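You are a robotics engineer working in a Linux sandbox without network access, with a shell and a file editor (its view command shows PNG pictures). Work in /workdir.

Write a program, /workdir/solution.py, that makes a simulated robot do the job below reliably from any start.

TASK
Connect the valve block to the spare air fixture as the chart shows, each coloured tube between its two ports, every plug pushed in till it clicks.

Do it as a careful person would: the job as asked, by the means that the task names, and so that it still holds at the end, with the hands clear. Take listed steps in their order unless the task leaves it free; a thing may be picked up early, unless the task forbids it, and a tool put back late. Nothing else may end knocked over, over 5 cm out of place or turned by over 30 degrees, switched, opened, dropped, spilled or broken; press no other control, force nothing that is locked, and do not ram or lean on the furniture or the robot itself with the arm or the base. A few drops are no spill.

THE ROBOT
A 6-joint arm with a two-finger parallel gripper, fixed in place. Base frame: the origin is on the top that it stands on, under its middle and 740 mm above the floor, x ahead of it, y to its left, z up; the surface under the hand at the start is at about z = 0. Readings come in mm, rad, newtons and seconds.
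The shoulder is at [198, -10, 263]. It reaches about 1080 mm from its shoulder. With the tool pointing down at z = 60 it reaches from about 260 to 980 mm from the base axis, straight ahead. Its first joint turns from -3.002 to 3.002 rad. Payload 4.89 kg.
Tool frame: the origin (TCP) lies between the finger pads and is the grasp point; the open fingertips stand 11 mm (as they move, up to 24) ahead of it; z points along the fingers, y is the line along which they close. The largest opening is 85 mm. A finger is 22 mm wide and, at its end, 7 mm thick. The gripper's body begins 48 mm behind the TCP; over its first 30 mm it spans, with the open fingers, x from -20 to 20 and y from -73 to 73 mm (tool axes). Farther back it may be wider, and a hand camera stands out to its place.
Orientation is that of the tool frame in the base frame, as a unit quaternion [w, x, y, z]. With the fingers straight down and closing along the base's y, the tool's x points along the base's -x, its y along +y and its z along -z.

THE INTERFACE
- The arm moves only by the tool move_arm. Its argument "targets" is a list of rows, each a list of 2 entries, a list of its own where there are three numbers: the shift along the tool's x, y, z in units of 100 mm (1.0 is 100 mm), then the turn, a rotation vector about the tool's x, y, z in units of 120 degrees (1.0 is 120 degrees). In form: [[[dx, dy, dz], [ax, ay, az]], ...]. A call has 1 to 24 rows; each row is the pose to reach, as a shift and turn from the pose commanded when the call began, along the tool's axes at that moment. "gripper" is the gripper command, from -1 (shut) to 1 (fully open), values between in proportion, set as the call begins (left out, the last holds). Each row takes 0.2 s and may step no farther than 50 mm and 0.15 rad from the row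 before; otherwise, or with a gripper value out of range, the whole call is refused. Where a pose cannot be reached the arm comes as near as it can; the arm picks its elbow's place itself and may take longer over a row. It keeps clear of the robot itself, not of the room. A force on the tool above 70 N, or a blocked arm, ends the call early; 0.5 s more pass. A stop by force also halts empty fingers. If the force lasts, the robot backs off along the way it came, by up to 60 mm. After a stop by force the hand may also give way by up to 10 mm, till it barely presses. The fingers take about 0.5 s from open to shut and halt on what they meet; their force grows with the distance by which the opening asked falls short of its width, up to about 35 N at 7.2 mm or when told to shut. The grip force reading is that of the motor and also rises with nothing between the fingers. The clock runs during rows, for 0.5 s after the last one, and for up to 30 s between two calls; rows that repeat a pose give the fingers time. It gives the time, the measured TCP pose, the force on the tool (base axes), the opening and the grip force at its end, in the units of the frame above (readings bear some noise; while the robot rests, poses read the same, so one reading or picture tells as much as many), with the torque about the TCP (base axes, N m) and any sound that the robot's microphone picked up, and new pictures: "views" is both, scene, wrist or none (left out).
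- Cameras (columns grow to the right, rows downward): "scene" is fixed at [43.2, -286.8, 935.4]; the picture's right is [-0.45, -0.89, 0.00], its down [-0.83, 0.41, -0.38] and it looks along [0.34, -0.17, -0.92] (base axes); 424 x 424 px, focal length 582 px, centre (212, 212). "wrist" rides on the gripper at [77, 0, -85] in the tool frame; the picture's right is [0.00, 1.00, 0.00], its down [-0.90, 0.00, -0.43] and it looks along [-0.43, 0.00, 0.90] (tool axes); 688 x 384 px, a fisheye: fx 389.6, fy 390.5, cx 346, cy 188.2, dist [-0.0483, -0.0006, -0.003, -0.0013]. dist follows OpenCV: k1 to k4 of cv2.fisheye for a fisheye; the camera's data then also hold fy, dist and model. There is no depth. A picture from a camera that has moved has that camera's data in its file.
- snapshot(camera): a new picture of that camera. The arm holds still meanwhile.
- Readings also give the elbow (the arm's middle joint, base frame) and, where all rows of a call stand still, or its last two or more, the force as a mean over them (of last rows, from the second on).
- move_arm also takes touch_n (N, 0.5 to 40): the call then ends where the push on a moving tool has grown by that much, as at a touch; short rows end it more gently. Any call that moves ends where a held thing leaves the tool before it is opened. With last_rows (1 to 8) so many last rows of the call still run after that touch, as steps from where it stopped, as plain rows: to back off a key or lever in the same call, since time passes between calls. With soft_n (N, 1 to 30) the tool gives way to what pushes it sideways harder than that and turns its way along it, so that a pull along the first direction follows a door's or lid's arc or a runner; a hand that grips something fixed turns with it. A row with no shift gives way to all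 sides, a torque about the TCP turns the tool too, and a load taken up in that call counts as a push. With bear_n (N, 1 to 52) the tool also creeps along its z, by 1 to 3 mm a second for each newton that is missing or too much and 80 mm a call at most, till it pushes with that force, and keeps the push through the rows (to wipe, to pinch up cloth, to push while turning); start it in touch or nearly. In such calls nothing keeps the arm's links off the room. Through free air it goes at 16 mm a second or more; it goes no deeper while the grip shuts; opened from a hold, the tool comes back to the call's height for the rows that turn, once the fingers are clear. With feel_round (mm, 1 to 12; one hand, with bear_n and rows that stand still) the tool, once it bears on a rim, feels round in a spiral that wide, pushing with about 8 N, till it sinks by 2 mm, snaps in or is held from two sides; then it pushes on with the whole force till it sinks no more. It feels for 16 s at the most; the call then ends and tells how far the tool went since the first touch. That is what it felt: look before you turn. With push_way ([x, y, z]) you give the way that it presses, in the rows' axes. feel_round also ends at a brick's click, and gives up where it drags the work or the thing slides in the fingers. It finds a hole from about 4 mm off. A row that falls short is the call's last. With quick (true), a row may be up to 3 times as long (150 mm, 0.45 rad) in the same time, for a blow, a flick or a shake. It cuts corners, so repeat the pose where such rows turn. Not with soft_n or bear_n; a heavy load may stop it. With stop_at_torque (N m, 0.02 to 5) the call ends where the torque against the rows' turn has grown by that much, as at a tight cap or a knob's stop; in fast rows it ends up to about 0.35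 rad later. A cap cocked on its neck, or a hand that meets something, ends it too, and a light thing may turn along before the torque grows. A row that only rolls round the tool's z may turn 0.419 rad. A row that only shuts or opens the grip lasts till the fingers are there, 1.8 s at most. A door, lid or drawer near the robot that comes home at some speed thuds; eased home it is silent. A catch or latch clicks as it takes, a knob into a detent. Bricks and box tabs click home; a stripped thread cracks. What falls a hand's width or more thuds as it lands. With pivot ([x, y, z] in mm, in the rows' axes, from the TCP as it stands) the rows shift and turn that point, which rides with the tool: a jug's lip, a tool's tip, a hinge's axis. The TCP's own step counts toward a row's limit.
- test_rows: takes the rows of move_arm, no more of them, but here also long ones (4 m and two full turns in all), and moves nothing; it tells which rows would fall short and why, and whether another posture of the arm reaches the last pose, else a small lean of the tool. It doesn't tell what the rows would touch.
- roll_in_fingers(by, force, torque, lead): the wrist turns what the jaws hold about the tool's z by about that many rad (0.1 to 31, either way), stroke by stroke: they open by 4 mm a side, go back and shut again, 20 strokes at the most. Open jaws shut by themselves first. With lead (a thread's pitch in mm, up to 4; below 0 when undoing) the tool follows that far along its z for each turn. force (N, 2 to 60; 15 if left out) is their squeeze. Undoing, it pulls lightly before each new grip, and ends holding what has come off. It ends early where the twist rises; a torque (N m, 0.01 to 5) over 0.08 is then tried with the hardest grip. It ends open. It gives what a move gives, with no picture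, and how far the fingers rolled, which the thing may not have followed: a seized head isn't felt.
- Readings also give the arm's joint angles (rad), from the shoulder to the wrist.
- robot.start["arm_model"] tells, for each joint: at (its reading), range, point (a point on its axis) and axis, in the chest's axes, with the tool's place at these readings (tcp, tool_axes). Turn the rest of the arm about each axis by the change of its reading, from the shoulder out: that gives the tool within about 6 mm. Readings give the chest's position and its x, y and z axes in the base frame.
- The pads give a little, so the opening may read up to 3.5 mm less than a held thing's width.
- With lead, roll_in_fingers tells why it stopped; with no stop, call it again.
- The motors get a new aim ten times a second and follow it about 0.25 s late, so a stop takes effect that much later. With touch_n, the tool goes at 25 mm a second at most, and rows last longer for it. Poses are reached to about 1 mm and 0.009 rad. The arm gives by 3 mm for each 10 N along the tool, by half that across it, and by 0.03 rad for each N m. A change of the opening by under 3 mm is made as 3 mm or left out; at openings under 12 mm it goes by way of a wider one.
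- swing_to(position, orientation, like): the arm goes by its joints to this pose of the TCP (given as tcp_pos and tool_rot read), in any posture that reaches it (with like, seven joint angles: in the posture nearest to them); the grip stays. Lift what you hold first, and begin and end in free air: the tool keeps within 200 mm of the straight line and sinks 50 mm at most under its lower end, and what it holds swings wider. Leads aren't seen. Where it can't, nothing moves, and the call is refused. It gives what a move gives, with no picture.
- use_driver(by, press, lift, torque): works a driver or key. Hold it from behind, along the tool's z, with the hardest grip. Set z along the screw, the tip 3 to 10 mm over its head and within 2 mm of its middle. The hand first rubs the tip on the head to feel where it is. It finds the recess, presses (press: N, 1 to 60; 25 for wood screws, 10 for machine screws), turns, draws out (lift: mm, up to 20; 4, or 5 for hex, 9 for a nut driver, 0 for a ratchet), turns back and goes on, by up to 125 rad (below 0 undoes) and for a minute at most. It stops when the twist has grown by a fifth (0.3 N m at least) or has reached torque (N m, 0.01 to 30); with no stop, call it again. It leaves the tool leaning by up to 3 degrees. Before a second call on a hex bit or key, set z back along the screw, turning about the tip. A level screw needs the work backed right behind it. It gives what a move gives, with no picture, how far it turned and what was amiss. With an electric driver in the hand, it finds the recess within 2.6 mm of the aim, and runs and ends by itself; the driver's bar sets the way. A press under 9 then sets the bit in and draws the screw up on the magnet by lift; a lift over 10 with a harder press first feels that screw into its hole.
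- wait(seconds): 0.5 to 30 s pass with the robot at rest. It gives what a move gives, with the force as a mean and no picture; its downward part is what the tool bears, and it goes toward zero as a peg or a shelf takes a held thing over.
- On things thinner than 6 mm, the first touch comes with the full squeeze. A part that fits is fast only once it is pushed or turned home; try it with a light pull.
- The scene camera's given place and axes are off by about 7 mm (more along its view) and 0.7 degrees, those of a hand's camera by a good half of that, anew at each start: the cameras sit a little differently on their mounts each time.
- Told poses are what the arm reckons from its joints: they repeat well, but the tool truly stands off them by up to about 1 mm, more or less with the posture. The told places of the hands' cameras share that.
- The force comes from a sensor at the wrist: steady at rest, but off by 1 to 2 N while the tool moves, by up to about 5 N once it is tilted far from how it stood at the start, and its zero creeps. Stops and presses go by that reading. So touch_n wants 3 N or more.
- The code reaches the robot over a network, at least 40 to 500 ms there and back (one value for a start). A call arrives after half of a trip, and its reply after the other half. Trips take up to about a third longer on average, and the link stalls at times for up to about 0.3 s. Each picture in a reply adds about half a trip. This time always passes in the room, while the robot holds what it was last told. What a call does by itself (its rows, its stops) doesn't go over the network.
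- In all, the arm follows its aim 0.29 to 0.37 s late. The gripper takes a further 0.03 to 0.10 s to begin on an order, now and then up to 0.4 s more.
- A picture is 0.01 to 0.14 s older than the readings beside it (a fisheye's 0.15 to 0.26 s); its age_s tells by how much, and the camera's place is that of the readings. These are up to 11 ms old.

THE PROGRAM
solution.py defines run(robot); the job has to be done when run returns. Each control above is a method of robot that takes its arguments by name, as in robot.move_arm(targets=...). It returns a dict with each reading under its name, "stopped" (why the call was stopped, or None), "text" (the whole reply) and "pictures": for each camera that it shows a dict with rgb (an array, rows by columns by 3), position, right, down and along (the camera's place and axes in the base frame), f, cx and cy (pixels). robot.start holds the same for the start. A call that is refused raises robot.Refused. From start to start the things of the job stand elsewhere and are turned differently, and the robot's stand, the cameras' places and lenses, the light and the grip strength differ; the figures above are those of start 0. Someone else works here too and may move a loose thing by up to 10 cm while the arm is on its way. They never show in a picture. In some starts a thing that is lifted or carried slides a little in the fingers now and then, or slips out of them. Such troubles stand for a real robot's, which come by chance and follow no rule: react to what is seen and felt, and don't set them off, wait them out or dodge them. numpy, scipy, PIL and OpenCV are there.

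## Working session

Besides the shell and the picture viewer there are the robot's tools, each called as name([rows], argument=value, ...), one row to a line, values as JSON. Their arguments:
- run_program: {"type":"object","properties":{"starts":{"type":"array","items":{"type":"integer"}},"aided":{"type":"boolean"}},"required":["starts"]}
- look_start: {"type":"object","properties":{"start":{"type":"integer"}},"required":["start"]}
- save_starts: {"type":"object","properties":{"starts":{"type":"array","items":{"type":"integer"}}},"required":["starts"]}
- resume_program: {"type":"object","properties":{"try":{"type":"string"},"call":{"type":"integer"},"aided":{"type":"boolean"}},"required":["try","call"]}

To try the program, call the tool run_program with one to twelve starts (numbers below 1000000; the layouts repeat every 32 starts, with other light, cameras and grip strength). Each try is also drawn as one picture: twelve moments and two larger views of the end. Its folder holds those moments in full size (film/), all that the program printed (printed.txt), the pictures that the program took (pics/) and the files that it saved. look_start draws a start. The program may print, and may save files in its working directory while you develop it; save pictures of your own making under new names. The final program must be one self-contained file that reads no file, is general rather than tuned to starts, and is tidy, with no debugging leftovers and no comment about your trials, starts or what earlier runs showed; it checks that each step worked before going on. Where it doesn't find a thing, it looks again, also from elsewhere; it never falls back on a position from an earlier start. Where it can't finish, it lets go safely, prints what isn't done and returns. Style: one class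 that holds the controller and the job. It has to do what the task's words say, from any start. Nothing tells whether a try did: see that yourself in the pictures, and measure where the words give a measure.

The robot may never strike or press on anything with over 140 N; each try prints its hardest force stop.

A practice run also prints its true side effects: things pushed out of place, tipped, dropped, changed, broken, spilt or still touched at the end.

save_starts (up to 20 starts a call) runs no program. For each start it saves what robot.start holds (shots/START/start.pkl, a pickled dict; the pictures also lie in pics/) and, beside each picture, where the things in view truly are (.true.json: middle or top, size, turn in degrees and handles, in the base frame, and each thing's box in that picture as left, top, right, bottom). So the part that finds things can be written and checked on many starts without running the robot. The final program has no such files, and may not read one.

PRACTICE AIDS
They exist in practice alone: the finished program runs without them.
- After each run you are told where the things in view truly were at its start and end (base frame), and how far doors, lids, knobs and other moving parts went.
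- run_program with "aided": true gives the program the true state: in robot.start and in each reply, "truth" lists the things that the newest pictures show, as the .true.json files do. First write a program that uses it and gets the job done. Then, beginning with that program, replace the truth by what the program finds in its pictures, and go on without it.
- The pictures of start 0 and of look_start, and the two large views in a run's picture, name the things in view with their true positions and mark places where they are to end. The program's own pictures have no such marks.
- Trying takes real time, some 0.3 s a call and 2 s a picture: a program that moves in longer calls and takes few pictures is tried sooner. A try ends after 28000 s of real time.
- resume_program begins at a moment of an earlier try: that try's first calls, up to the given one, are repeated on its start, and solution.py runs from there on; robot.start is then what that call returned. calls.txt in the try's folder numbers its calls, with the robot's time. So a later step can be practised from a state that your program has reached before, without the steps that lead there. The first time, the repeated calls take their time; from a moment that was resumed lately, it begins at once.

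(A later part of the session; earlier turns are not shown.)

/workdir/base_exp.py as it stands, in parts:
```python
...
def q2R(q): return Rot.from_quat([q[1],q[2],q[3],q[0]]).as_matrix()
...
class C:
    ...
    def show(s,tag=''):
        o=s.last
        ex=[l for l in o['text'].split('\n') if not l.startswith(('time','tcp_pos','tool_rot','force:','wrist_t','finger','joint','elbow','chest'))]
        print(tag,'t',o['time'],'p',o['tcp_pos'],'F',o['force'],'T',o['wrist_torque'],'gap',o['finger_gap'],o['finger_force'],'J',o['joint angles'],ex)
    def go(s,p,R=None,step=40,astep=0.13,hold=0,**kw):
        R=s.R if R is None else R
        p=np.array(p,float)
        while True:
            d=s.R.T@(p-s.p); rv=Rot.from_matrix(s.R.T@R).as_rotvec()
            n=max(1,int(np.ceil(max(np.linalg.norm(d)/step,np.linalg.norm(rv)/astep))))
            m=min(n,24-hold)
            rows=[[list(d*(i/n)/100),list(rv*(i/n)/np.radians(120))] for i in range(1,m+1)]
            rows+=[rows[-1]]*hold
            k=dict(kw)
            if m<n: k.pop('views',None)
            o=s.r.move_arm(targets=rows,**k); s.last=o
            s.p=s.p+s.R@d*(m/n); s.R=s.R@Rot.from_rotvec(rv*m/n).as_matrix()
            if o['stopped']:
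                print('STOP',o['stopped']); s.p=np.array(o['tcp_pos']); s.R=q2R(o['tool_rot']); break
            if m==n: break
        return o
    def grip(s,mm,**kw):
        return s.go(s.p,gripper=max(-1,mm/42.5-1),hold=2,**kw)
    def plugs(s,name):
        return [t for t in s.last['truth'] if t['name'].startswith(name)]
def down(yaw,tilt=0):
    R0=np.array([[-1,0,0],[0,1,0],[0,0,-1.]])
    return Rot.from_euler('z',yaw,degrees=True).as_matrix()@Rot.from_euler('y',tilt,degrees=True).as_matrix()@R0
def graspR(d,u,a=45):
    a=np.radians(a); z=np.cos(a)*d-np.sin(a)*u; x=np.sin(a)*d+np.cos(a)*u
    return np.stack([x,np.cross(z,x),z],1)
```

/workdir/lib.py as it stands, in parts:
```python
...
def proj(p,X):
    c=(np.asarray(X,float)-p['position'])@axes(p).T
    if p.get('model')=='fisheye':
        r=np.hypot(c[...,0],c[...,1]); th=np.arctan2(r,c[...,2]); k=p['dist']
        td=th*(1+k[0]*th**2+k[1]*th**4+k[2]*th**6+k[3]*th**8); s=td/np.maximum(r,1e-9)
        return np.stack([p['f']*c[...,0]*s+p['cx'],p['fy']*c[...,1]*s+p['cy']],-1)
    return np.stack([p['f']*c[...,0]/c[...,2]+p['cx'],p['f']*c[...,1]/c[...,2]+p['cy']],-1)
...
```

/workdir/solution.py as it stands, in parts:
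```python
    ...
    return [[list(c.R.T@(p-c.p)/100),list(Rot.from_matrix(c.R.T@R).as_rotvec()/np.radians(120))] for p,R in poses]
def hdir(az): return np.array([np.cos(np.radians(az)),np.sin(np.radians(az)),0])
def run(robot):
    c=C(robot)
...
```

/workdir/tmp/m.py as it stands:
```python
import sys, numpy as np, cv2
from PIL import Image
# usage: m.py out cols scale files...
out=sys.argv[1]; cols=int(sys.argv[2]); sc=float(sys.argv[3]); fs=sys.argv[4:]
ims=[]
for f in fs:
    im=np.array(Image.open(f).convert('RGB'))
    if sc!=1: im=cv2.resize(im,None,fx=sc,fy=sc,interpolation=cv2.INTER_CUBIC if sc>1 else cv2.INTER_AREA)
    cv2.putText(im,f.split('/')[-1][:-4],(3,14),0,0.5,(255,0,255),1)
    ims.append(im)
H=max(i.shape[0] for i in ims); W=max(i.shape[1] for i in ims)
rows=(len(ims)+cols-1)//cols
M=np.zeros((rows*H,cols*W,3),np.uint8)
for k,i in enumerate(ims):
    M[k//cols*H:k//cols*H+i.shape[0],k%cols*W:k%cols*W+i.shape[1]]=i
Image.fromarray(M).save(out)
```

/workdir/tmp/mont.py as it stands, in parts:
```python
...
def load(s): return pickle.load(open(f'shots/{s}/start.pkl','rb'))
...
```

run_program(starts=[2])

```text
start 2: the program ran to its end; ended at 9 s after 92 calls; force stops 0; side effects: none; picture: runs/006_start2/film.png
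truly, at the start (base frame, mm): red air tube middle [259.0, -293.0, 4.0]; red plug middle [401.0, -321.0, 6.0], turned -100.0 degrees; red plug middle [117.0, -267.0, 6.0], turned -101.0 degrees; blue air tube middle [232.0, -756.0, 4.0]; blue plug middle [372.0, -788.0, 6.0], turned -104.0 degrees; blue plug middle [92.0, -721.0, 6.0], turned -103.0 degrees; yellow air tube middle [292.0, -386.0, 4.0]; yellow plug middle [434.0, -361.0, 6.0], turned -79.0 degrees; yellow plug middle [151.0, -416.0, 6.0], turned -79.0 degrees; black air tube middle [307.0, -700.0, 4.0]; black plug middle [450.0, -683.0, 6.0], turned -84.0 degrees; black plug middle [163.0, -714.0, 6.0], turned -84.0 degrees; white air tube middle [413.0, -243.0, 4.0]; white plug middle [557.0, -240.0, 6.0], turned -82.0 degrees; white plug middle [271.0, -223.0, 6.0], turned -106.0 degrees; filter bowl middle [415.0, -25.0, 47.0], turned -90.0 degrees
truly, at the end (base frame, mm): red air tube middle [259.0, -293.0, 4.0]; red plug middle [401.0, -321.0, 6.0], turned -100.0 degrees; red plug middle [117.0, -267.0, 6.0], turned -101.0 degrees; blue air tube middle [232.0, -756.0, 4.0]; blue plug middle [372.0, -788.0, 6.0], turned -104.0 degrees; blue plug middle [92.0, -721.0, 6.0], turned -103.0 degrees; yellow air tube middle [292.0, -386.0, 4.0]; yellow plug middle [434.0, -361.0, 6.0], turned -79.0 degrees; yellow plug middle [151.0, -416.0, 6.0], turned -79.0 degrees; black air tube middle [307.0, -700.0, 4.0]; black plug middle [450.0, -683.0, 6.0], turned -84.0 degrees; black plug middle [163.0, -714.0, 6.0], turned -84.0 degrees; white air tube middle [413.0, -243.0, 4.0]; white plug middle [557.0, -240.0, 6.0], turned -82.0 degrees; white plug middle [271.0, -223.0, 6.0], turned -106.0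 degrees; tube chart middle [624.0, -545.0, 133.0], turned -90.0 degrees
 t 3.3 p [349.6, -480.0, 300.1] F [-0.2, 0.6, -0.2] T [-0.1, -0.02, -0.01] gap 85.2 0.2 J [-1.269, 0.187, 0.0, 1.745, 1.929, 1.573, 0.304] []
45 135 -375 would fall short: row 3, 4, 5 (row 3: the arm would meet the robot's body; short by 90.0 mm and 0.0 rad; no clear posture reaches the last pose from here; it does with the tool turned by [-0.14, 0.122, -0.192] rad about the base axes)
45 135 -411 would fall short: row 5 (row 5: the arm would meet the robot's body; short by 18.0 mm and 0.0 rad; no clear posture reaches the last pose from here; it does with the tool turned by [0.035, 0.227, -0.14] rad about the base axes)
45 160 -375 would fall short: row 4, 5 (row 4: the arm would meet the robot's body; short by 43.0 mm and 0.0 rad; no clear posture reaches the last pose from here; it does with the tool turned by [0.087, 0.244, 0.0] rad about the base axes)
45 160 -411 would fall short: row 3, 4, 5 (row 3: the arm would meet the robot's body; short by 30.0 mm and 0.0 rad; no clear posture reaches the last pose from here; it does with the tool turned by [-0.052, 0.227, -0.14] rad about the base axes)
45 160 -447 would fall short: row 5 (row 5: the arm would meet the robot's body; short by 23.0 mm and 0.0 rad; no clear posture reaches the last pose from here; it does with the tool turned by [-0.052, 0.227, -0.14] rad about the base axes)
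45 180 -375 would fall short: row 3, 4, 5 (row 3: the arm would meet the robot's body; short by 97.0 mm and 0.017 rad; no clear posture reaches the last pose from here; it does with the tool turned by [0.0, 0.262, 0.0] rad about the base axes)
16.112454652786255 every row is in reach dict_keys(['stopped', 'text', 'every row is in reach', 'pictures'])
 t 8.7 p [349.6, -479.9, 300.2] F [-0.1, 0.5, 0.0] T [-0.08, -0.01, -0.01] gap 85.2 0.1 J [-1.269, 0.185, 0.0, 1.745, 1.929, 1.573, 0.304] ['mean force: [0.1, 0.59, -0.27]']
```

```bash
cd /workdir && python3 - <<'E'
s=open('base_exp.py').read()
s=s.replace("if o['stopped']:","if o['stopped'] or 'out of reach' in o['text']:")
s=s.replace("    def plugs(s,name):\n        return [t for t in s.last['truth'] if t['name'].startswith(name)]",
"""    def plugs(s,name):
        return [(t['centre'],t.get('yaw'),t.get('tilt'),t.get('top_z')) for t in s.last['truth'] if t['name'].startswith(name)]""")
s+='''def hdir(az): return np.array([np.cos(np.radians(az)),np.sin(np.radians(az)),0])
'''
open('base_exp.py','w').write(s)
E
cat base_exp.py > solution.py; cat >> solution.py <<'E'
def run(robot):
    c=C(robot)
    cen=np.array([149,-283,6.]); d=hdir(184)
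    R=graspR(d,Z)
    corner=np.array([-11,0,24.])
    g=cen-8*d-5.5*Z
    p=g-R@corner
    c.go([p[0],p[1],150],R,gripper=-0.35); c.show('above')
    c.go(p+Z*15); c.show('near')
    c.go(p,step=3,views='wrist'); c.show('at')
    c.grip(0,views='wrist'); c.show('grip')
    tip_t=R.T@(cen+20*d-p); print('tip in tool',tip_t)
    c.go(p+Z*100+[60,-50,0],views='both'); c.show('lift'); print(c.plugs('yellow'))
    R2=graspR(-Z,hdir(210))
    port=np.array([280.1,-375,52.5])
    c.go(port+Z*80-R2@tip_t,R2,views='both'); c.show('turned'); print(c.plugs('yellow'))
    c.go(port+Z*15-R2@tip_t,R2,views='both'); c.show('over'); print(c.plugs('yellow'))
    c.go(port+Z*4-R2@tip_t,R2,views='both'); c.show('over'); print(c.plugs('yellow'))
    for k in range(1,14):
        c.go(port+Z*(4-2*k)-R2@tip_t,R2,hold=2); c.show(f'push {4-2*k}')
        if c.last['force'][2]>28: break
    c.go(c.p,views='both'); print(c.plugs('yellow'))
    c.grip(28,views='both'); c.show('open'); print(c.plugs('yellow'))
    c.go(c.p-40*R2[:,2]+Z*10,views='both'); c.show('back'); print(c.plugs('yellow'))
    c.go([300,-400,280],down(0,10),views='both'); c.show('look'); print(c.plugs('yellow'))
    c.go([400,-330,200],down(0,10),views='both'); c.show('look'); print(c.plugs('yellow'))
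E
```

```text
(no output)
```

run_program(starts=[0], aided=true)

```text
start 0: the program ran to its end; ended at 48 s after 21 calls; force stops 0; side effects: none; picture: runs/007_start0/film.png
truly, at the start (base frame, mm): red air tube middle [209.0, -222.0, 4.0]; red plug middle [352.0, -215.0, 6.0], turned -87.0 degrees; red plug middle [65.0, -232.0, 6.0], turned -87.0 degrees; blue air tube middle [251.0, -675.0, 4.0]; blue plug middle [391.0, -711.0, 6.0], turned -105.0 degrees; blue plug middle [113.0, -635.0, 6.0], turned -105.0 degrees; yellow air tube middle [293.0, -270.0, 4.0]; yellow plug middle [436.0, -262.0, 6.0], turned -86.0 degrees; yellow plug middle [149.0, -283.0, 6.0], turned -86.0 degrees; black air tube middle [299.0, -615.0, 4.0]; black plug middle [441.0, -634.0, 6.0], turned -99.0 degrees; black plug middle [157.0, -592.0, 6.0], turned -99.0 degrees; white air tube middle [272.0, -305.0, 4.0]; white plug middle [416.0, -299.0, 6.0], turned -87.0 degrees; white plug middle [128.0, -315.0, 6.0], turned -87.0 degrees
truly, at the end (base frame, mm): red air tube middle [209.0, -222.0, 4.0]; red plug middle [352.0, -215.0, 6.0], turned -87.0 degrees; red plug middle [65.0, -232.0, 6.0], turned -87.0 degrees; blue air tube middle [251.0, -675.0, 4.0]; blue plug middle [391.0, -711.0, 6.0], turned -105.0 degrees; blue plug middle [113.0, -635.0, 6.0], turned -105.0 degrees; yellow air tube middle [357.0, -322.0, 33.0]; yellow plug middle [471.0, -240.0, 6.0], turned -53.0 degrees; yellow plug middle [245.0, -404.0, 42.0], turned -56.0 degrees; black air tube middle [299.0, -615.0, 4.0]; black plug middle [441.0, -634.0, 6.0], turned -99.0 degrees; black plug middle [157.0, -592.0, 6.0], turned -99.0 degrees; white air tube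 middle [272.0, -305.0, 4.0]; white plug middle [416.0, -299.0, 6.0], turned -87.0 degrees; white plug middle [128.0, -315.0, 6.0], turned -87.0 degrees; tube chart middle [613.0, -453.0, 133.0], turned -91.0 degrees
.2, -385.1, 90.1] F [-0.1, -0.1, 3.6] T [-0.04, 0.18, 0.01] gap 14.0 35.0 J [-1.742, 0.412, 0.0, 2.196, 2.04, 0.995, -2.438] ['mean force: [-0.16, -0.17, 2.77]']
push -2 t 26.2 p [263.0, -385.2, 90.0] F [0.3, 1.0, 9.8] T [0.05, 0.07, 0.03] gap 14.0 34.8 J [-1.744, 0.414, 0.0, 2.194, 2.035, 0.991, -2.443] ['mean force: [-0.16, 0.82, 9.63]']
push -4 t 27.9 p [262.8, -385.3, 89.9] F [0.4, 2.1, 16.7] T [0.23, -0.11, 0.09] gap 14.0 34.6 J [-1.745, 0.417, 0.0, 2.192, 2.03, 0.99, -2.447] ['mean force: [0.12, 2.08, 16.6]']
push -6 t 29.7 p [262.7, -385.3, 89.9] F [-0.7, 1.6, 23.5] T [0.24, -0.23, 0.05] gap 14.0 34.4 J [-1.747, 0.417, 0.0, 2.192, 2.028, 0.988, -2.45] ['mean force: [-0.51, 1.62, 23.43]']
push -8 t 31.4 p [262.4, -385.6, 89.0] F [-0.1, 1.9, 27.8] T [0.29, -0.27, 0.09] gap 14.0 34.8 J [-1.749, 0.421, 0.0, 2.192, 2.028, 0.986, -2.454] ['mean force: [-0.12, 1.96, 27.91]']
push -10 t 33.1 p [262.5, -385.7, 87.1] F [0.0, 2.6, 27.9] T [0.26, -0.29, 0.02] gap 14.0 35.1 J [-1.749, 0.426, 0.0, 2.192, 2.032, 0.986, -2.454] ['mean force: [0.04, 2.49, 28.2]']
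push -12 t 34.8 p [262.4, -385.6, 85.0] F [-0.2, 3.1, 28.8] T [0.22, -0.21, 0.05] gap 14.0 35.2 J [-1.749, 0.433, 0.0, 2.192, 2.037, 0.986, -2.454] ['mean force: [-0.61, 3.17, 28.39]']
[([353.0, -323.0, 104.0], None, None, 138.0), ([434.0, -266.0, 18.0], -54.0, 34, None), ([280.0, -376.0, 73.0], -60.0, 0, None)]
open t 39.0 p [262.2, -385.7, 85.0] F [0.5, 0.4, 2.2] T [-0.11, 0.25, -0.01] gap 27.5 0.0 J [-1.749, 0.431, 0.0, 2.192, 2.037, 0.986, -2.454] ['mean force: [0.32, 0.06, 2.3]']
[([357.0, -322.0, 33.0], None, None, 56.0), ([471.0, -240.0, 6.0], -53.0, 87, None), ([245.0, -404.0, 42.0], -56.0, 68, None)]
back t 41.0 p [239.1, -399.1, 116.7] F [0.3, 0.0, 1.4] T [-0.01, 0.13, 0.0] gap 27.5 0.0 J [-1.789, 0.367, 0.0, 2.145, 1.915, 1.018, -2.485] []
[([357.0, -322.0, 33.0], None, None, 56.0), ([471.0, -240.0, 6.0], -53.0, 87, None), ([245.0, -404.0, 42.0], -56.0, 68, None)]
look t 44.5 p [300.1, -400.1, 281.0] F [0.4, -0.1, 0.6] T [0.0, 0.03, -0.02] gap 27.5 0.1 J [-1.234, 0.033, 0.0, 1.967, 1.944, 1.737, -1.23] []
[([357.0, -322.0, 33.0], None, None, 56.0), ([471.0, -240.0, 6.0], -53.0, 87, None), ([245.0, -404.0, 42.0], -56.0, 68, None)]
look t 46.9 p [400.5, -330.0, 200.4] F [0.4, 0.2, 0.1] T [-0.05, 0.04, 0.0] gap 27.5 0.1 J [-0.979, 0.171, 0.0, 2.039, 2.112, 1.717, -0.974] []
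[([357.0, -322.0, 33.0], None, None, 56.0), ([471.0, -240.0, 6.0], -53.0, 87, None), ([245.0, -404.0, 42.0], -56.0, 68, None)]
```

```bash
cd /workdir; d=$(ls -d runs/* | tail -1); cat $d/printed.txt | sed 's/ J \[[^]]*\]//' | cut -c1-250; python3 tmp/m.py tmp/a.png 2 1 $(ls $d/pics/*wrist.png | tail -8)
```

```text
above t 2.5 p [166.3, -282.3, 150.8] F [1.4, -0.8, 1.9] T [0.07, -0.06, -0.13] gap 28.1 0.0 []
near t 4.2 p [165.9, -281.8, 40.5] F [1.6, -1.0, 2.1] T [0.08, -0.02, -0.14] gap 28.1 0.0 []
at t 6.3 p [166.1, -281.9, 25.7] F [2.0, -0.6, 2.6] T [0.04, -0.07, -0.12] gap 28.1 0.0 []
grip t 8.5 p [166.1, -281.8, 25.6] F [1.9, -0.7, 2.7] T [0.05, -0.09, -0.12] gap 14.0 34.9 ['mean force: [1.73, -0.5, 2.6]']
tip in tool [12.7  0.  39.9]
lift t 10.7 p [226.1, -331.8, 126.0] F [1.3, -0.6, 1.7] T [0.04, -0.02, -0.13] gap 14.0 35.1 []
[([337.0, -303.0, 57.0], None, None, 107.0), ([209.0, -333.0, 106.0], -86.0, 90, None)]
turned t 15.8 p [264.1, -384.1, 169.3] F [-0.3, -0.1, 2.3] T [-0.08, 0.19, -0.04] gap 14.0 35.1 []
[([345.0, -328.0, 140.0], None, None, 199.0), ([395.0, -292.0, 20.0], -53.0, 16, None), ([281.0, -375.0, 152.0], -60.0, 0, None)]
over t 18.7 p [263.4, -385.1, 105.4] F [-0.2, -0.2, 2.1] T [-0.06, 0.16, 0.01] gap 14.0 35.1 []
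[([348.0, -324.0, 120.0], None, None, 157.0), ([400.0, -288.0, 20.0], -53.0, 0, None), ([280.0, -375.0, 88.0], -60.0, 1, None)]
over t 20.5 p [263.2, -385.2, 93.6] F [0.3, -0.4, 2.3] T [-0.04, 0.25, 0.04] gap 14.0 34.9 []
[([347.0, -324.0, 115.0], None, None, 151.0), ([402.0, -287.0, 20.0], -53.0, 1, None), ([280.0, -376.0, 77.0], -60.0, 0, None)]
push 2 t 22.7 p [263.3, -385.0, 91.7] F [-0.5, -0.3, 2.4] T [-0.07, 0.15, 0.0] gap 14.0 34.5 ['mean force: [-0.27, -0.28, 2.25]']
push 0 t 24.4 p [263.2, -385.1, 90.1] F [-0.1, -0.1, 3.6] T [-0.04, 0.18, 0.01] gap 14.0 35.0 ['mean force: [-0.16, -0.17, 2.77]']
push -2 t 26.2 p [263.0, -385.2, 90.0] F [0.3, 1.0, 9.8] T [0.05, 0.07, 0.03] gap 14.0 34.8 ['mean force: [-0.16, 0.82, 9.63]']
push -4 t 27.9 p [262.8, -385.3, 89.9] F [0.4, 2.1, 16.7] T [0.23, -0.11, 0.09] gap 14.0 34.6 ['mean force: [0.12, 2.08, 16.6]']
push -6 t 29.7 p [262.7, -385.3, 89.9] F [-0.7, 1.6, 23.5] T [0.24, -0.23, 0.05] gap 14.0 34.4 ['mean force: [-0.51, 1.62, 23.43]']
push -8 t 31.4 p [262.4, -385.6, 89.0] F [-0.1, 1.9, 27.8] T [0.29, -0.27, 0.09] gap 14.0 34.8 ['mean force: [-0.12, 1.96, 27.91]']
push -10 t 33.1 p [262.5, -385.7, 87.1] F [0.0, 2.6, 27.9] T [0.26, -0.29, 0.02] gap 14.0 35.1 ['mean force: [0.04, 2.49, 28.2]']
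push -12 t 34.8 p [262.4, -385.6, 85.0] F [-0.2, 3.1, 28.8] T [0.22, -0.21, 0.05] gap 14.0 35.2 ['mean force: [-0.61, 3.17, 28.39]']
[([353.0, -323.0, 104.0], None, None, 138.0), ([434.0, -266.0, 18.0], -54.0, 34, None), ([280.0, -376.0, 73.0], -60.0, 0, None)]
open t 39.0 p [262.2, -385.7, 85.0] F [0.5, 0.4, 2.2] T [-0.11, 0.25, -0.01] gap 27.5 0.0 ['mean force: [0.32, 0.06, 2.3]']
[([357.0, -322.0, 33.0], None, None, 56.0), ([471.0, -240.0, 6.0], -53.0, 87, None), ([245.0, -404.0, 42.0], -56.0, 68, None)]
back t 41.0 p [239.1, -399.1, 116.7] F [0.3, 0.0, 1.4] T [-0.01, 0.13, 0.0] gap 27.5 0.0 []
[([357.0, -322.0, 33.0], None, None, 56.0), ([471.0, -240.0, 6.0], -53.0, 87, None), ([245.0, -404.0, 42.0], -56.0, 68, None)]
look t 44.5 p [300.1, -400.1, 281.0] F [0.4, -0.1, 0.6] T [0.0, 0.03, -0.02] gap 27.5 0.1 []
[([357.0, -322.0, 33.0], None, None, 56.0), ([471.0, -240.0, 6.0], -53.0, 87, None), ([245.0, -404.0, 42.0], -56.0, 68, None)]
look t 46.9 p [400.5, -330.0, 200.4] F [0.4, 0.2, 0.1] T [-0.05, 0.04, 0.0] gap 27.5 0.1 []
[([357.0, -322.0, 33.0], None, None, 56.0), ([471.0, -240.0, 6.0], -53.0, 87, None), ([245.0, -404.0, 42.0], -56.0, 68, None)]
```

View /workdir/tmp/a.png

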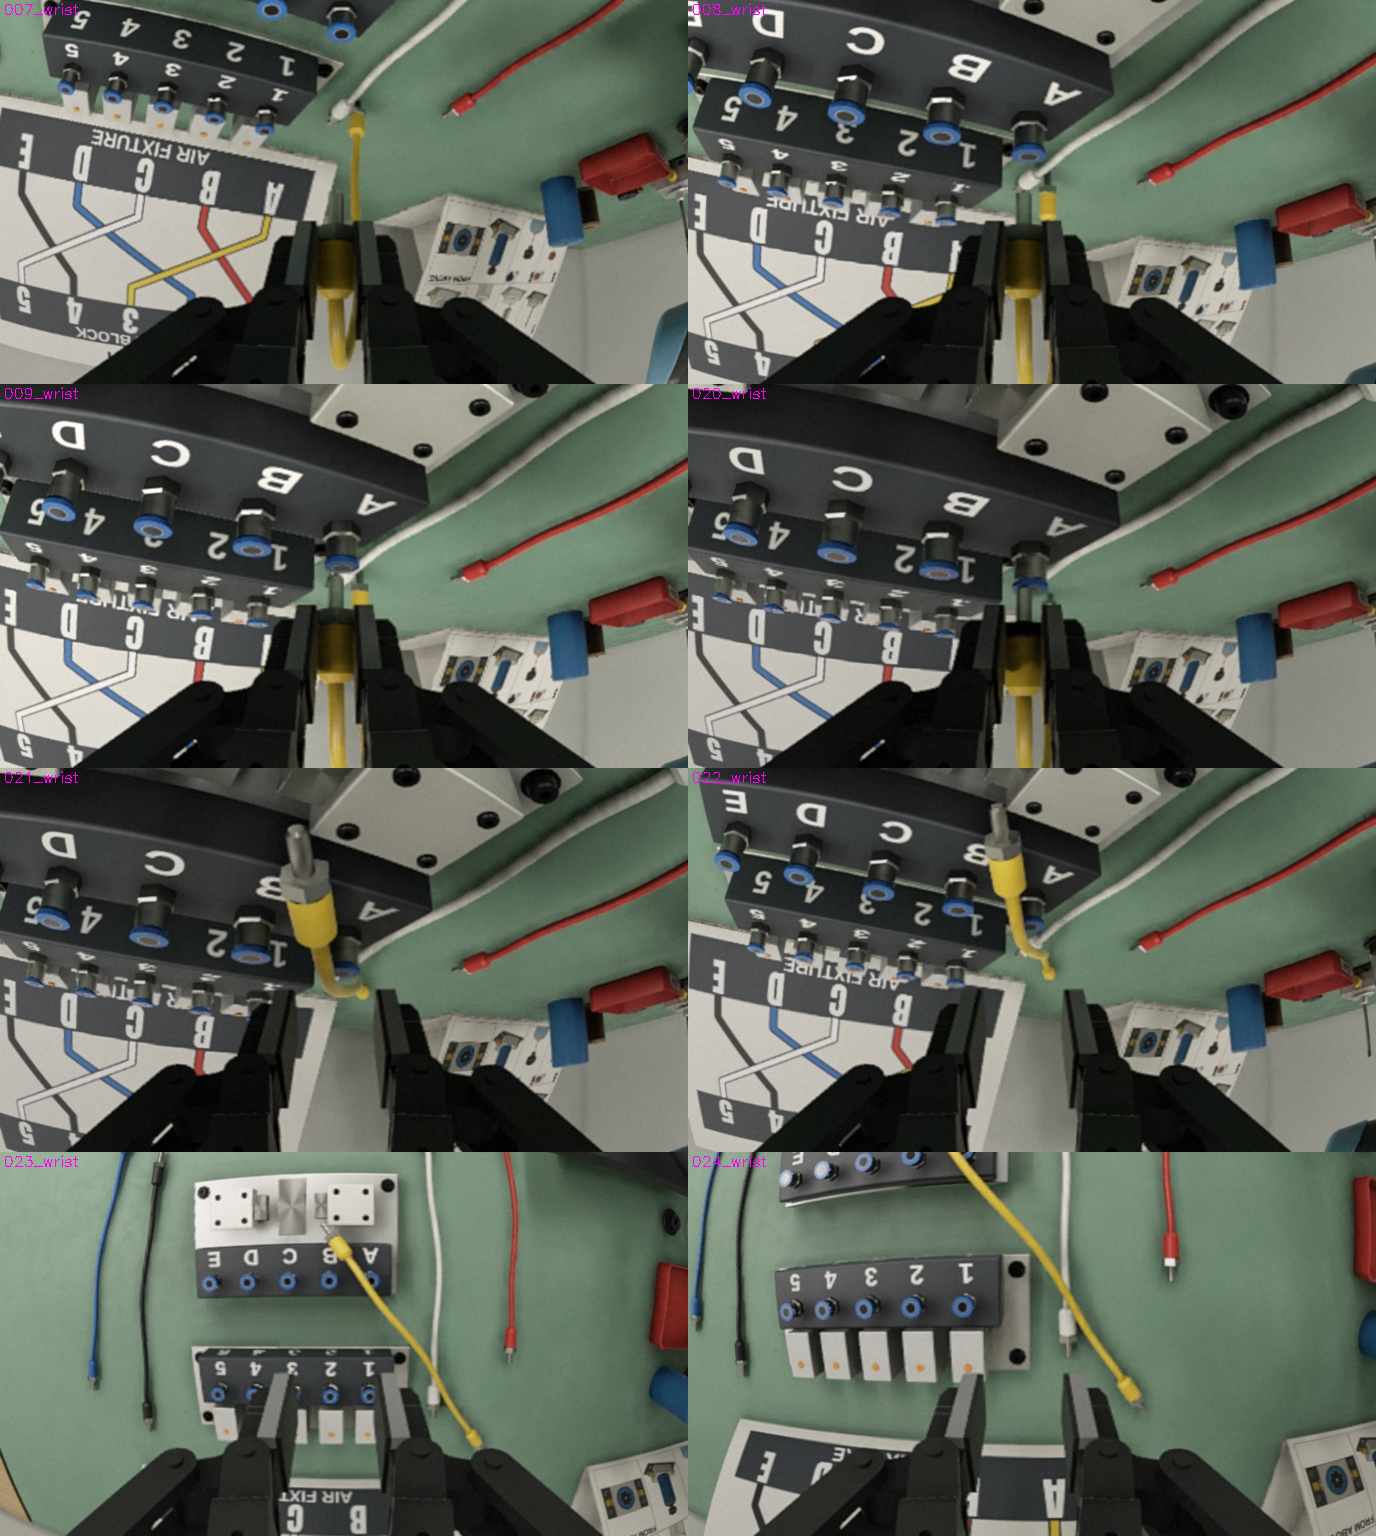

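```bash
cd /workdir; ls runs; cat runs/007_start0/calls.txt | head -12; cat base_exp.py > solution.py; cat >> solution.py <<'E'
def run(robot):
    c=C(robot); c.show('start')
    R2=c.R
    way=list(R2.T@(-Z))
    c.go(c.p-3*Z); c.show('near')
    o=robot.move_arm(targets=[[[0,0,0],[0,0,0]]]*3,bear_n=22,feel_round=4,push_way=way,views='wrist'); c.last=o; c.show('feel')
    c.p=np.array(o['tcp_pos']); c.R=q2R(o['tool_rot']); print(c.plugs('yellow'), o['tool_rot']); print({k:v for k,v in o.items() if k not in('truth','pictures','text')})
    c.grip(28,views='both'); c.show('open'); print(c.plugs('yellow'))
    c.go(c.p-40*R2[:,2]+Z*10,views='both'); c.show('back'); print(c.plugs('yellow'))
    c.go([300,-400,280],down(0,10),views='both'); c.show('look'); print(c.plugs('yellow'))
    c.go([400,-330,200],down(0,10),views='both'); c.show('look'); print(c.plugs('yellow'))
E
```

```text
002_start1
004_start0
005_start0
006_start2
007_start0
1 2.5 s move_arm
2 4.2 s move_arm
3 6.3 s move_arm
4 8.5 s move_arm
5 10.7 s move_arm
6 15.8 s move_arm
7 18.7 s move_arm
8 20.5 s move_arm
9 22.7 s move_arm
10 24.4 s move_arm
11 26.2 s move_arm
12 27.9 s move_arm
```

resume_program(try="007_start0", call=8, aided=true)

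```text
start 0: the program ran to its end; ended at 42 s after 6 calls; force stops 0; side effects: none; picture: runs/008_start0/film.png
truly, at the start (base frame, mm): red air tube middle [209.0, -222.0, 4.0]; red plug middle [352.0, -215.0, 6.0], turned -87.0 degrees; red plug middle [65.0, -232.0, 6.0], turned -87.0 degrees; blue air tube middle [251.0, -675.0, 4.0]; blue plug middle [391.0, -711.0, 6.0], turned -105.0 degrees; blue plug middle [113.0, -635.0, 6.0], turned -105.0 degrees; yellow air tube middle [293.0, -270.0, 4.0]; yellow plug middle [436.0, -262.0, 6.0], turned -86.0 degrees; yellow plug middle [149.0, -283.0, 6.0], turned -86.0 degrees; black air tube middle [299.0, -615.0, 4.0]; black plug middle [441.0, -634.0, 6.0], turned -99.0 degrees; black plug middle [157.0, -592.0, 6.0], turned -99.0 degrees; white air tube middle [272.0, -305.0, 4.0]; white plug middle [416.0, -299.0, 6.0], turned -87.0 degrees; white plug middle [128.0, -315.0, 6.0], turned -87.0 degrees
truly, at the end (base frame, mm): red air tube middle [209.0, -222.0, 4.0]; red plug middle [352.0, -215.0, 6.0], turned -87.0 degrees; red plug middle [65.0, -232.0, 6.0], turned -87.0 degrees; blue air tube middle [251.0, -675.0, 4.0]; blue plug middle [391.0, -711.0, 6.0], turned -105.0 degrees; blue plug middle [113.0, -635.0, 6.0], turned -105.0 degrees; yellow air tube middle [355.0, -319.0, 92.0]; yellow plug middle [446.0, -257.0, 16.0], turned -54.0 degrees; yellow plug middle [280.0, -373.0, 59.0], turned -60.0 degrees; black air tube middle [299.0, -615.0, 4.0]; black plug middle [441.0, -634.0, 6.0], turned -99.0 degrees; black plug middle [157.0, -592.0, 6.0], turned -99.0 degrees; white air tube middle [272.0, -305.0, 4.0]; white plug middle [416.0, -299.0, 6.0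], turned -87.0 degrees; white plug middle [128.0, -315.0, 6.0], turned -87.0 degrees; tube chart middle [613.0, -453.0, 133.0], turned -91.0 degrees
0, 2.196, 2.039, 0.995, -2.438] []
feel t 31.2 p [261.9, -383.4, 71.9] F [0.2, -1.0, 4.0] T [-0.1, 0.28, 0.03] gap 14.0 34.5 J [-1.784, 0.52, 0.0, 2.149, 1.927, 0.93, -2.56] ['mean force: [-0.43, -0.03, 12.27]', 'the tool went since the first touch: [-1.2, 1.6, -18.0]', 'heard: snap', 'stopped in row 3: it sank and bears again, or is held from two sides; the commanded pose is now the measured one']
[([355.0, -319.0, 92.0], None, None, 124.0), ([446.0, -257.0, 16.0], -54.0, 44, None), ([280.0, -373.0, 59.0], -60.0, 0, None)] [0.437, -0.229, 0.862, 0.119]
{'stopped': 'stopped in row 3: it sank and bears again, or is held from two sides; the commanded pose is now the measured one', 'time': 31.2, 'tcp_pos': [261.9, -383.4, 71.9], 'tool_rot': [0.437, -0.229, 0.862, 0.119], 'force': [0.2, -1.0, 4.0], 'mean force': [-0.43, -0.03, 12.27], 'wrist_torque': [-0.1, 0.28, 0.03], 'finger_gap': 14.0, 'finger_force': 34.5, 'joint angles': [-1.784, 0.52, 0.0, 2.149, 1.927, 0.93, -2.56], 'elbow': [22.0, -208.0, 631.8], "joints allow a turn about the tool's z of": [5.585, -0.349], 'the tool went since the first touch': [-1.2, 1.6, -18.0], 'chest position': [0.1, 0.0, 263.1], 'chest axes': [[1.0, 0.0, 0.0], [0.0, 1.0, 0.0], [0.0, 0.0, 1.0]], 'heard': 'snap', 'stopped in row 3': 'it sank and bears again, or is held from two sides; the commanded pose is now the measured one'}
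open t 33.3 p [261.9, -383.4, 71.8] F [0.6, -0.5, 2.9] T [-0.07, 0.31, 0.07] gap 27.5 0.0 J [-1.784, 0.52, 0.0, 2.149, 1.927, 0.932, -2.56] ['mean force: [0.4, -0.44, 2.93]']
[([355.0, -319.0, 92.0], None, None, 124.0), ([446.0, -257.0, 16.0], -54.0, 45, None), ([280.0, -373.0, 59.0], -60.0, 0, None)]
back t 35.4 p [237.7, -397.3, 110.7] F [0.2, -0.5, 2.6] T [-0.03, 0.26, 0.04] gap 27.5 0.1 J [-1.827, 0.445, 0.0, 2.098, 1.778, 0.96, -2.597] []
[([355.0, -319.0, 92.0], None, None, 124.0), ([446.0, -257.0, 16.0], -54.0, 45, None), ([280.0, -373.0, 59.0], -60.0, 0, None)]
look t 39.0 p [300.3, -399.8, 280.1] F [0.2, -0.1, 0.4] T [-0.01, 0.02, -0.03] gap 27.5 0.0 J [-1.232, 0.033, 0.0, 1.97, 1.95, 1.737, -1.223] []
[([355.0, -319.0, 92.0], None, None, 124.0), ([446.0, -257.0, 16.0], -54.0, 45, None), ([280.0, -373.0, 59.0], -60.0, 0, None)]
look t 41.5 p [400.4, -329.3, 199.3] F [0.4, -0.3, -0.1] T [0.05, 0.06, -0.02] gap 27.5 0.0 J [-0.979, 0.173, 0.0, 2.037, 2.11, 1.717, -0.969] []
[([355.0, -319.0, 92.0], None, None, 124.0), ([446.0, -257.0, 16.0], -54.0, 45, None), ([280.0, -373.0, 59.0], -60.0, 0, None)]
```

```bash
cd /workdir; d=$(ls -d runs/* | tail -1); echo $d; cat $d/printed.txt | sed 's/ J \[[^]]*\]//' | cut -c1-700; python3 tmp/m.py tmp/a.png 2 1 $(ls $d/pics/*wrist.png | tail -4)
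```

```text
runs/008_start0
start t 20.5 p [263.2, -385.2, 93.7] F [0.3, -0.4, 2.3] T [-0.04, 0.25, 0.04] gap 14.0 34.9 []
near t 22.3 p [263.3, -385.0, 91.0] F [-0.3, -0.2, 2.3] T [-0.08, 0.17, 0.0] gap 14.0 34.3 []
feel t 31.2 p [261.9, -383.4, 71.9] F [0.2, -1.0, 4.0] T [-0.1, 0.28, 0.03] gap 14.0 34.5 ['mean force: [-0.43, -0.03, 12.27]', 'the tool went since the first touch: [-1.2, 1.6, -18.0]', 'heard: snap', 'stopped in row 3: it sank and bears again, or is held from two sides; the commanded pose is now the measured one']
[([355.0, -319.0, 92.0], None, None, 124.0), ([446.0, -257.0, 16.0], -54.0, 44, None), ([280.0, -373.0, 59.0], -60.0, 0, None)] [0.437, -0.229, 0.862, 0.119]
{'stopped': 'stopped in row 3: it sank and bears again, or is held from two sides; the commanded pose is now the measured one', 'time': 31.2, 'tcp_pos': [261.9, -383.4, 71.9], 'tool_rot': [0.437, -0.229, 0.862, 0.119], 'force': [0.2, -1.0, 4.0], 'mean force': [-0.43, -0.03, 12.27], 'wrist_torque': [-0.1, 0.28, 0.03], 'finger_gap': 14.0, 'finger_force': 34.5, 'joint angles': [-1.784, 0.52, 0.0, 2.149, 1.927, 0.93, -2.56], 'elbow': [22.0, -208.0, 631.8], "joints allow a turn about the tool's z of": [5.585, -0.349], 'the tool went since the first touch': [-1.2, 1.6, -18.0], 'chest position': [0.1, 0.0, 263.1], 'chest axes': [[1.0, 0.0, 0.0], [0.0, 1.0, 0.0], [0.0, 0.0, 1.0]], 'heard': 'snap', '
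open t 33.3 p [261.9, -383.4, 71.8] F [0.6, -0.5, 2.9] T [-0.07, 0.31, 0.07] gap 27.5 0.0 ['mean force: [0.4, -0.44, 2.93]']
[([355.0, -319.0, 92.0], None, None, 124.0), ([446.0, -257.0, 16.0], -54.0, 45, None), ([280.0, -373.0, 59.0], -60.0, 0, None)]
back t 35.4 p [237.7, -397.3, 110.7] F [0.2, -0.5, 2.6] T [-0.03, 0.26, 0.04] gap 27.5 0.1 []
[([355.0, -319.0, 92.0], None, None, 124.0), ([446.0, -257.0, 16.0], -54.0, 45, None), ([280.0, -373.0, 59.0], -60.0, 0, None)]
look t 39.0 p [300.3, -399.8, 280.1] F [0.2, -0.1, 0.4] T [-0.01, 0.02, -0.03] gap 27.5 0.0 []
[([355.0, -319.0, 92.0], None, None, 124.0), ([446.0, -257.0, 16.0], -54.0, 45, None), ([280.0, -373.0, 59.0], -60.0, 0, None)]
look t 41.5 p [400.4, -329.3, 199.3] F [0.4, -0.3, -0.1] T [0.05, 0.06, -0.02] gap 27.5 0.0 []
[([355.0, -319.0, 92.0], None, None, 124.0), ([446.0, -257.0, 16.0], -54.0, 45, None), ([280.0, -373.0, 59.0], -60.0, 0, None)]
```

View /workdir/tmp/a.png

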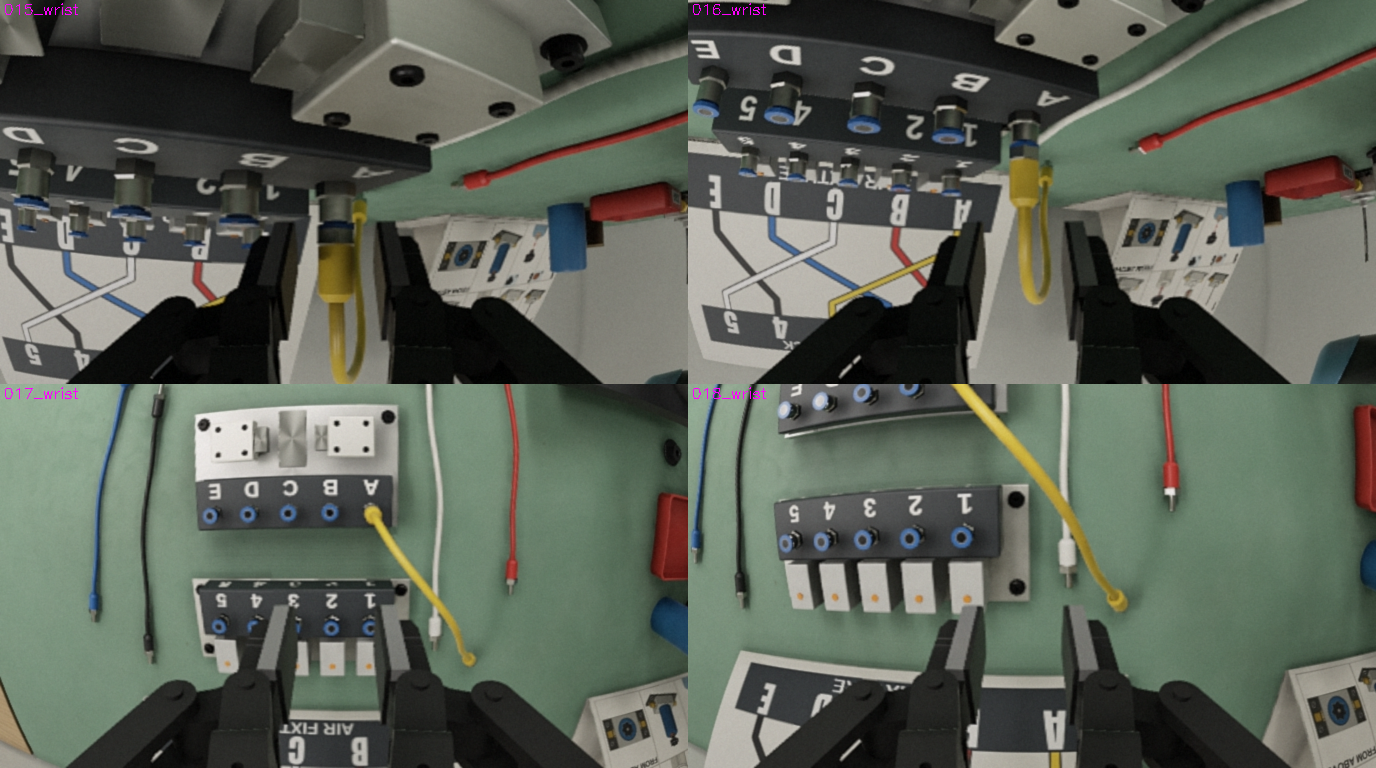

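```bash
cd /workdir && cat > tmp/rows.py <<'E'
import sys; sys.path.insert(0,'.')
from lib import *
import pickle, time
from scipy import ndimage
PITCH=36.
def sample(img,uv):
    return cv2.remap(img,uv[...,0].astype(np.float32),uv[...,1].astype(np.float32),cv2.INTER_LINEAR,borderValue=0)
def find_rows(p,centre,half=450,res=1.5):
    g=np.arange(-half,half,res); X=np.stack(np.broadcast_arrays(centre[0]+g[None,:],centre[1]+g[:,None],54.),-1)
    uv=proj(p,X); uv[((X-p['position'])@p['along'])<10]=-9
    im=np.log(p['rgb'].astype(np.float32)+12)
    blue=im[...,2]-0.5*(im[...,0]+im[...,1])
    top=sample(blue-np.median(blue)-0.1,uv).clip(0,0.5)
    k=np.arange(-16,16.1,res); r=np.hypot(k[:,None],k[None,:]); r=r[:len(k)//2*2+1-2*(len(k)%2==0),:len(k)//2*2+1-2*(len(k)%2==0)]
    n=int(16/res); k=np.arange(-n,n+1)*res; r=np.hypot(k[:,None],k[None,:])
    ring=((r>3.5)&(r<7.5)).astype(np.float32); out=((r>11)&(r<16)).astype(np.float32)
    resp=cv2.filter2D(top,-1,ring/ring.sum())-2.5*cv2.filter2D(top,-1,out/out.sum())
    resp=cv2.GaussianBlur(resp,(0,0),1)
    iy,ix=np.nonzero((resp==ndimage.maximum_filter(resp,9))&(resp>0.03))
    pts=X[iy,ix,:2]; w=resp[iy,ix]
    rows=[]
    for i in range(len(pts)):
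        for j in range(i):
            L=np.linalg.norm(pts[i]-pts[j])
            if abs(L-4*PITCH)>14: continue
            line=pts[j]+np.linspace(0,1,5)[:,None]*(pts[i]-pts[j])
            d=np.linalg.norm(line[:,None]-pts[None],axis=2)
            hit=d.min(1)<4
            if hit.sum()>=4: rows.append((np.minimum(w[d.argmin(1)],.2)[hit].sum(),line))
    best=None
    for i,(a,la) in enumerate(rows):
        for b,lb in rows[:i]:
            ua=(la[4]-la[0])/144; ub=(lb[4]-lb[0])/144; d=la[2]-lb[2]
            if abs(ua@ub)>0.8 and 60<abs(ua[0]*d[1]-ua[1]*d[0])<200 and abs(ua@d)<80 and (best is None or a+b>best[0]): best=(a+b,la,lb)
    return best,len(pts),len(rows)
if __name__=='__main__':
  for s in range(32):
    d=pickle.load(open(f'shots/{s}/start.pkl','rb'))
    out=f'{s} '
    for c in ['scene','wrist']:
        p=d['pictures'][c]; t=time.time()
        cen=p['position']+p['along']*(54-p['position'][2])/p['along'][2]
        b,n,m=find_rows(p,cen)
        out+=f'| {c} {n} {m} '+(f'{b[0]:.2f} {b[1][2].round()} {b[2][2].round()}' if b else '-')+f' {time.time()-t:.2f}'
    print(out)
E
python3 tmp/rows.py
python3 - <<'E'
import pickle, numpy as np, cv2
from PIL import Image
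ims=[]
for s,(x,y) in [(1,(70,0)),(2,(80,0)),(14,(110,0)),(27,(140,0)),(28,(200,0)),(26,(200,40))]:
    im=pickle.load(open(f'/workdir/shots/{s}/start.pkl','rb'))['pictures']['scene']['rgb'][y:y+120,x:x+160]
    im=(255*(im/255.)**0.6).astype(np.uint8)
    ims.append(cv2.resize(im,None,fx=3,fy=3,interpolation=cv2.INTER_CUBIC))
Image.fromarray(np.vstack([np.hstack(ims[:3]),np.hstack(ims[3:])])).save('/workdir/tmp/a.png')
E
```

```text
0 | scene 20 2 2.00 [ 403. -438.] [ 295. -437.] 0.37| wrist 17 1 - 0.26
1 | scene 27 2 1.99 [ 364. -556.] [ 258. -559.] 0.22| wrist 24 3 2.00 [ 390. -552.] [ 283. -550.] 0.20
2 | scene 25 3 1.94 [ 389. -523.] [ 278. -529.] 0.18| wrist 24 3 2.00 [ 281. -537.] [ 383. -540.] 0.20
3 | scene 27 2 2.00 [ 397. -533.] [ 292. -534.] 0.18| wrist 18 1 - 0.20
4 | scene 25 2 2.00 [ 391. -543.] [ 286. -543.] 0.18| wrist 19 1 - 0.20
5 | scene 31 3 2.00 [ 394. -546.] [ 289. -546.] 0.21| wrist 21 1 - 0.21
6 | scene 24 2 2.00 [ 400. -495.] [ 294. -495.] 0.18| wrist 16 0 - 0.20
7 | scene 31 3 2.00 [ 385. -497.] [ 280. -498.] 0.20| wrist 11 0 - 0.20
8 | scene 26 2 2.00 [ 395. -543.] [ 286. -546.] 0.18| wrist 22 2 2.00 [ 381. -544.] [ 277. -544.] 0.20
9 | scene 23 3 2.00 [ 378. -545.] [ 273. -545.] 0.19| wrist 20 2 1.84 [ 283. -540.] [ 387. -542.] 0.21
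10 | scene 26 4 2.00 [ 395. -541.] [ 287. -541.] 0.18| wrist 13 2 - 0.20
11 | scene 30 3 2.00 [ 375. -524.] [ 265. -529.] 0.21| wrist 19 2 2.00 [ 384. -548.] [ 279. -547.] 0.20
12 | scene 34 2 2.00 [ 282. -547.] [ 387. -548.] 0.19| wrist 5 0 - 0.20
13 | scene 21 2 2.00 [ 394. -489.] [ 286. -490.] 0.18| wrist 23 3 1.76 [ 276. -498.] [ 381. -501.] 0.20
14 | scene 22 2 1.27 [ 409. -521.] [ 291. -531.] 0.25| wrist 25 2 2.00 [ 274. -547.] [ 381. -549.] 0.28
15 | scene 28 2 2.00 [ 371. -540.] [ 267. -539.] 0.22| wrist 17 1 - 0.20
16 | scene 35 2 2.00 [ 387. -578.] [ 281. -580.] 0.19| wrist 20 2 2.00 [ 383. -548.] [ 277. -549.] 0.22
17 | scene 28 3 2.00 [ 387. -542.] [ 280. -544.] 0.19| wrist 27 3 2.00 [ 379. -542.] [ 274. -541.] 0.25
18 | scene 29 4 2.00 [ 284. -537.] [ 392. -541.] 0.18| wrist 19 2 2.00 [ 388. -543.] [ 281. -545.] 0.21
19 | scene 25 2 1.99 [ 376. -549.] [ 266. -558.] 0.18| wrist 16 0 - 0.21
20 | scene 29 4 2.00 [ 402. -537.] [ 294. -537.] 0.19| wrist 17 4 2.00 [ 383. -544.] [ 276. -545.] 0.21
21 | scene 29 3 2.00 [ 384. -549.] [ 278. -549.] 0.19| wrist 20 1 - 0.20
22 | scene 31 3 2.00 [ 375. -547.] [ 268. -547.] 0.18| wrist 9 0 - 0.21
23 | scene 25 2 2.00 [ 376. -557.] [ 270. -556.] 0.18| wrist 22 0 - 0.20
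24 | scene 28 4 2.00 [ 387. -541.] [ 279. -541.] 0.18| wrist 24 2 - 0.22
25 | scene 25 3 2.00 [ 381. -526.] [ 275. -526.] 0.18| wrist 6 0 - 0.21
26 | scene 23 2 1.76 [ 276. -539.] [ 389. -545.] 0.19| wrist 16 1 - 0.21
27 | scene 23 2 1.81 [ 413. -463.] [ 295. -478.] 0.20| wrist 25 0 - 0.20
28 | scene 30 3 2.00 [ 390. -490.] [ 279. -497.] 0.18| wrist 14 0 - 0.20
29 | scene 27 3 2.00 [ 379. -495.] [ 272. -495.] 0.18| wrist 24 3 1.88 [ 386. -504.] [ 278. -502.] 0.20
30 | scene 33 2 2.00 [ 378. -525.] [ 267. -532.] 0.19| wrist 18 2 2.00 [ 381. -541.] [ 274. -540.] 0.22
31 | scene 32 2 2.00 [ 273. -548.] [ 378. -549.] 0.18| wrist 12 1 - 0.21
```

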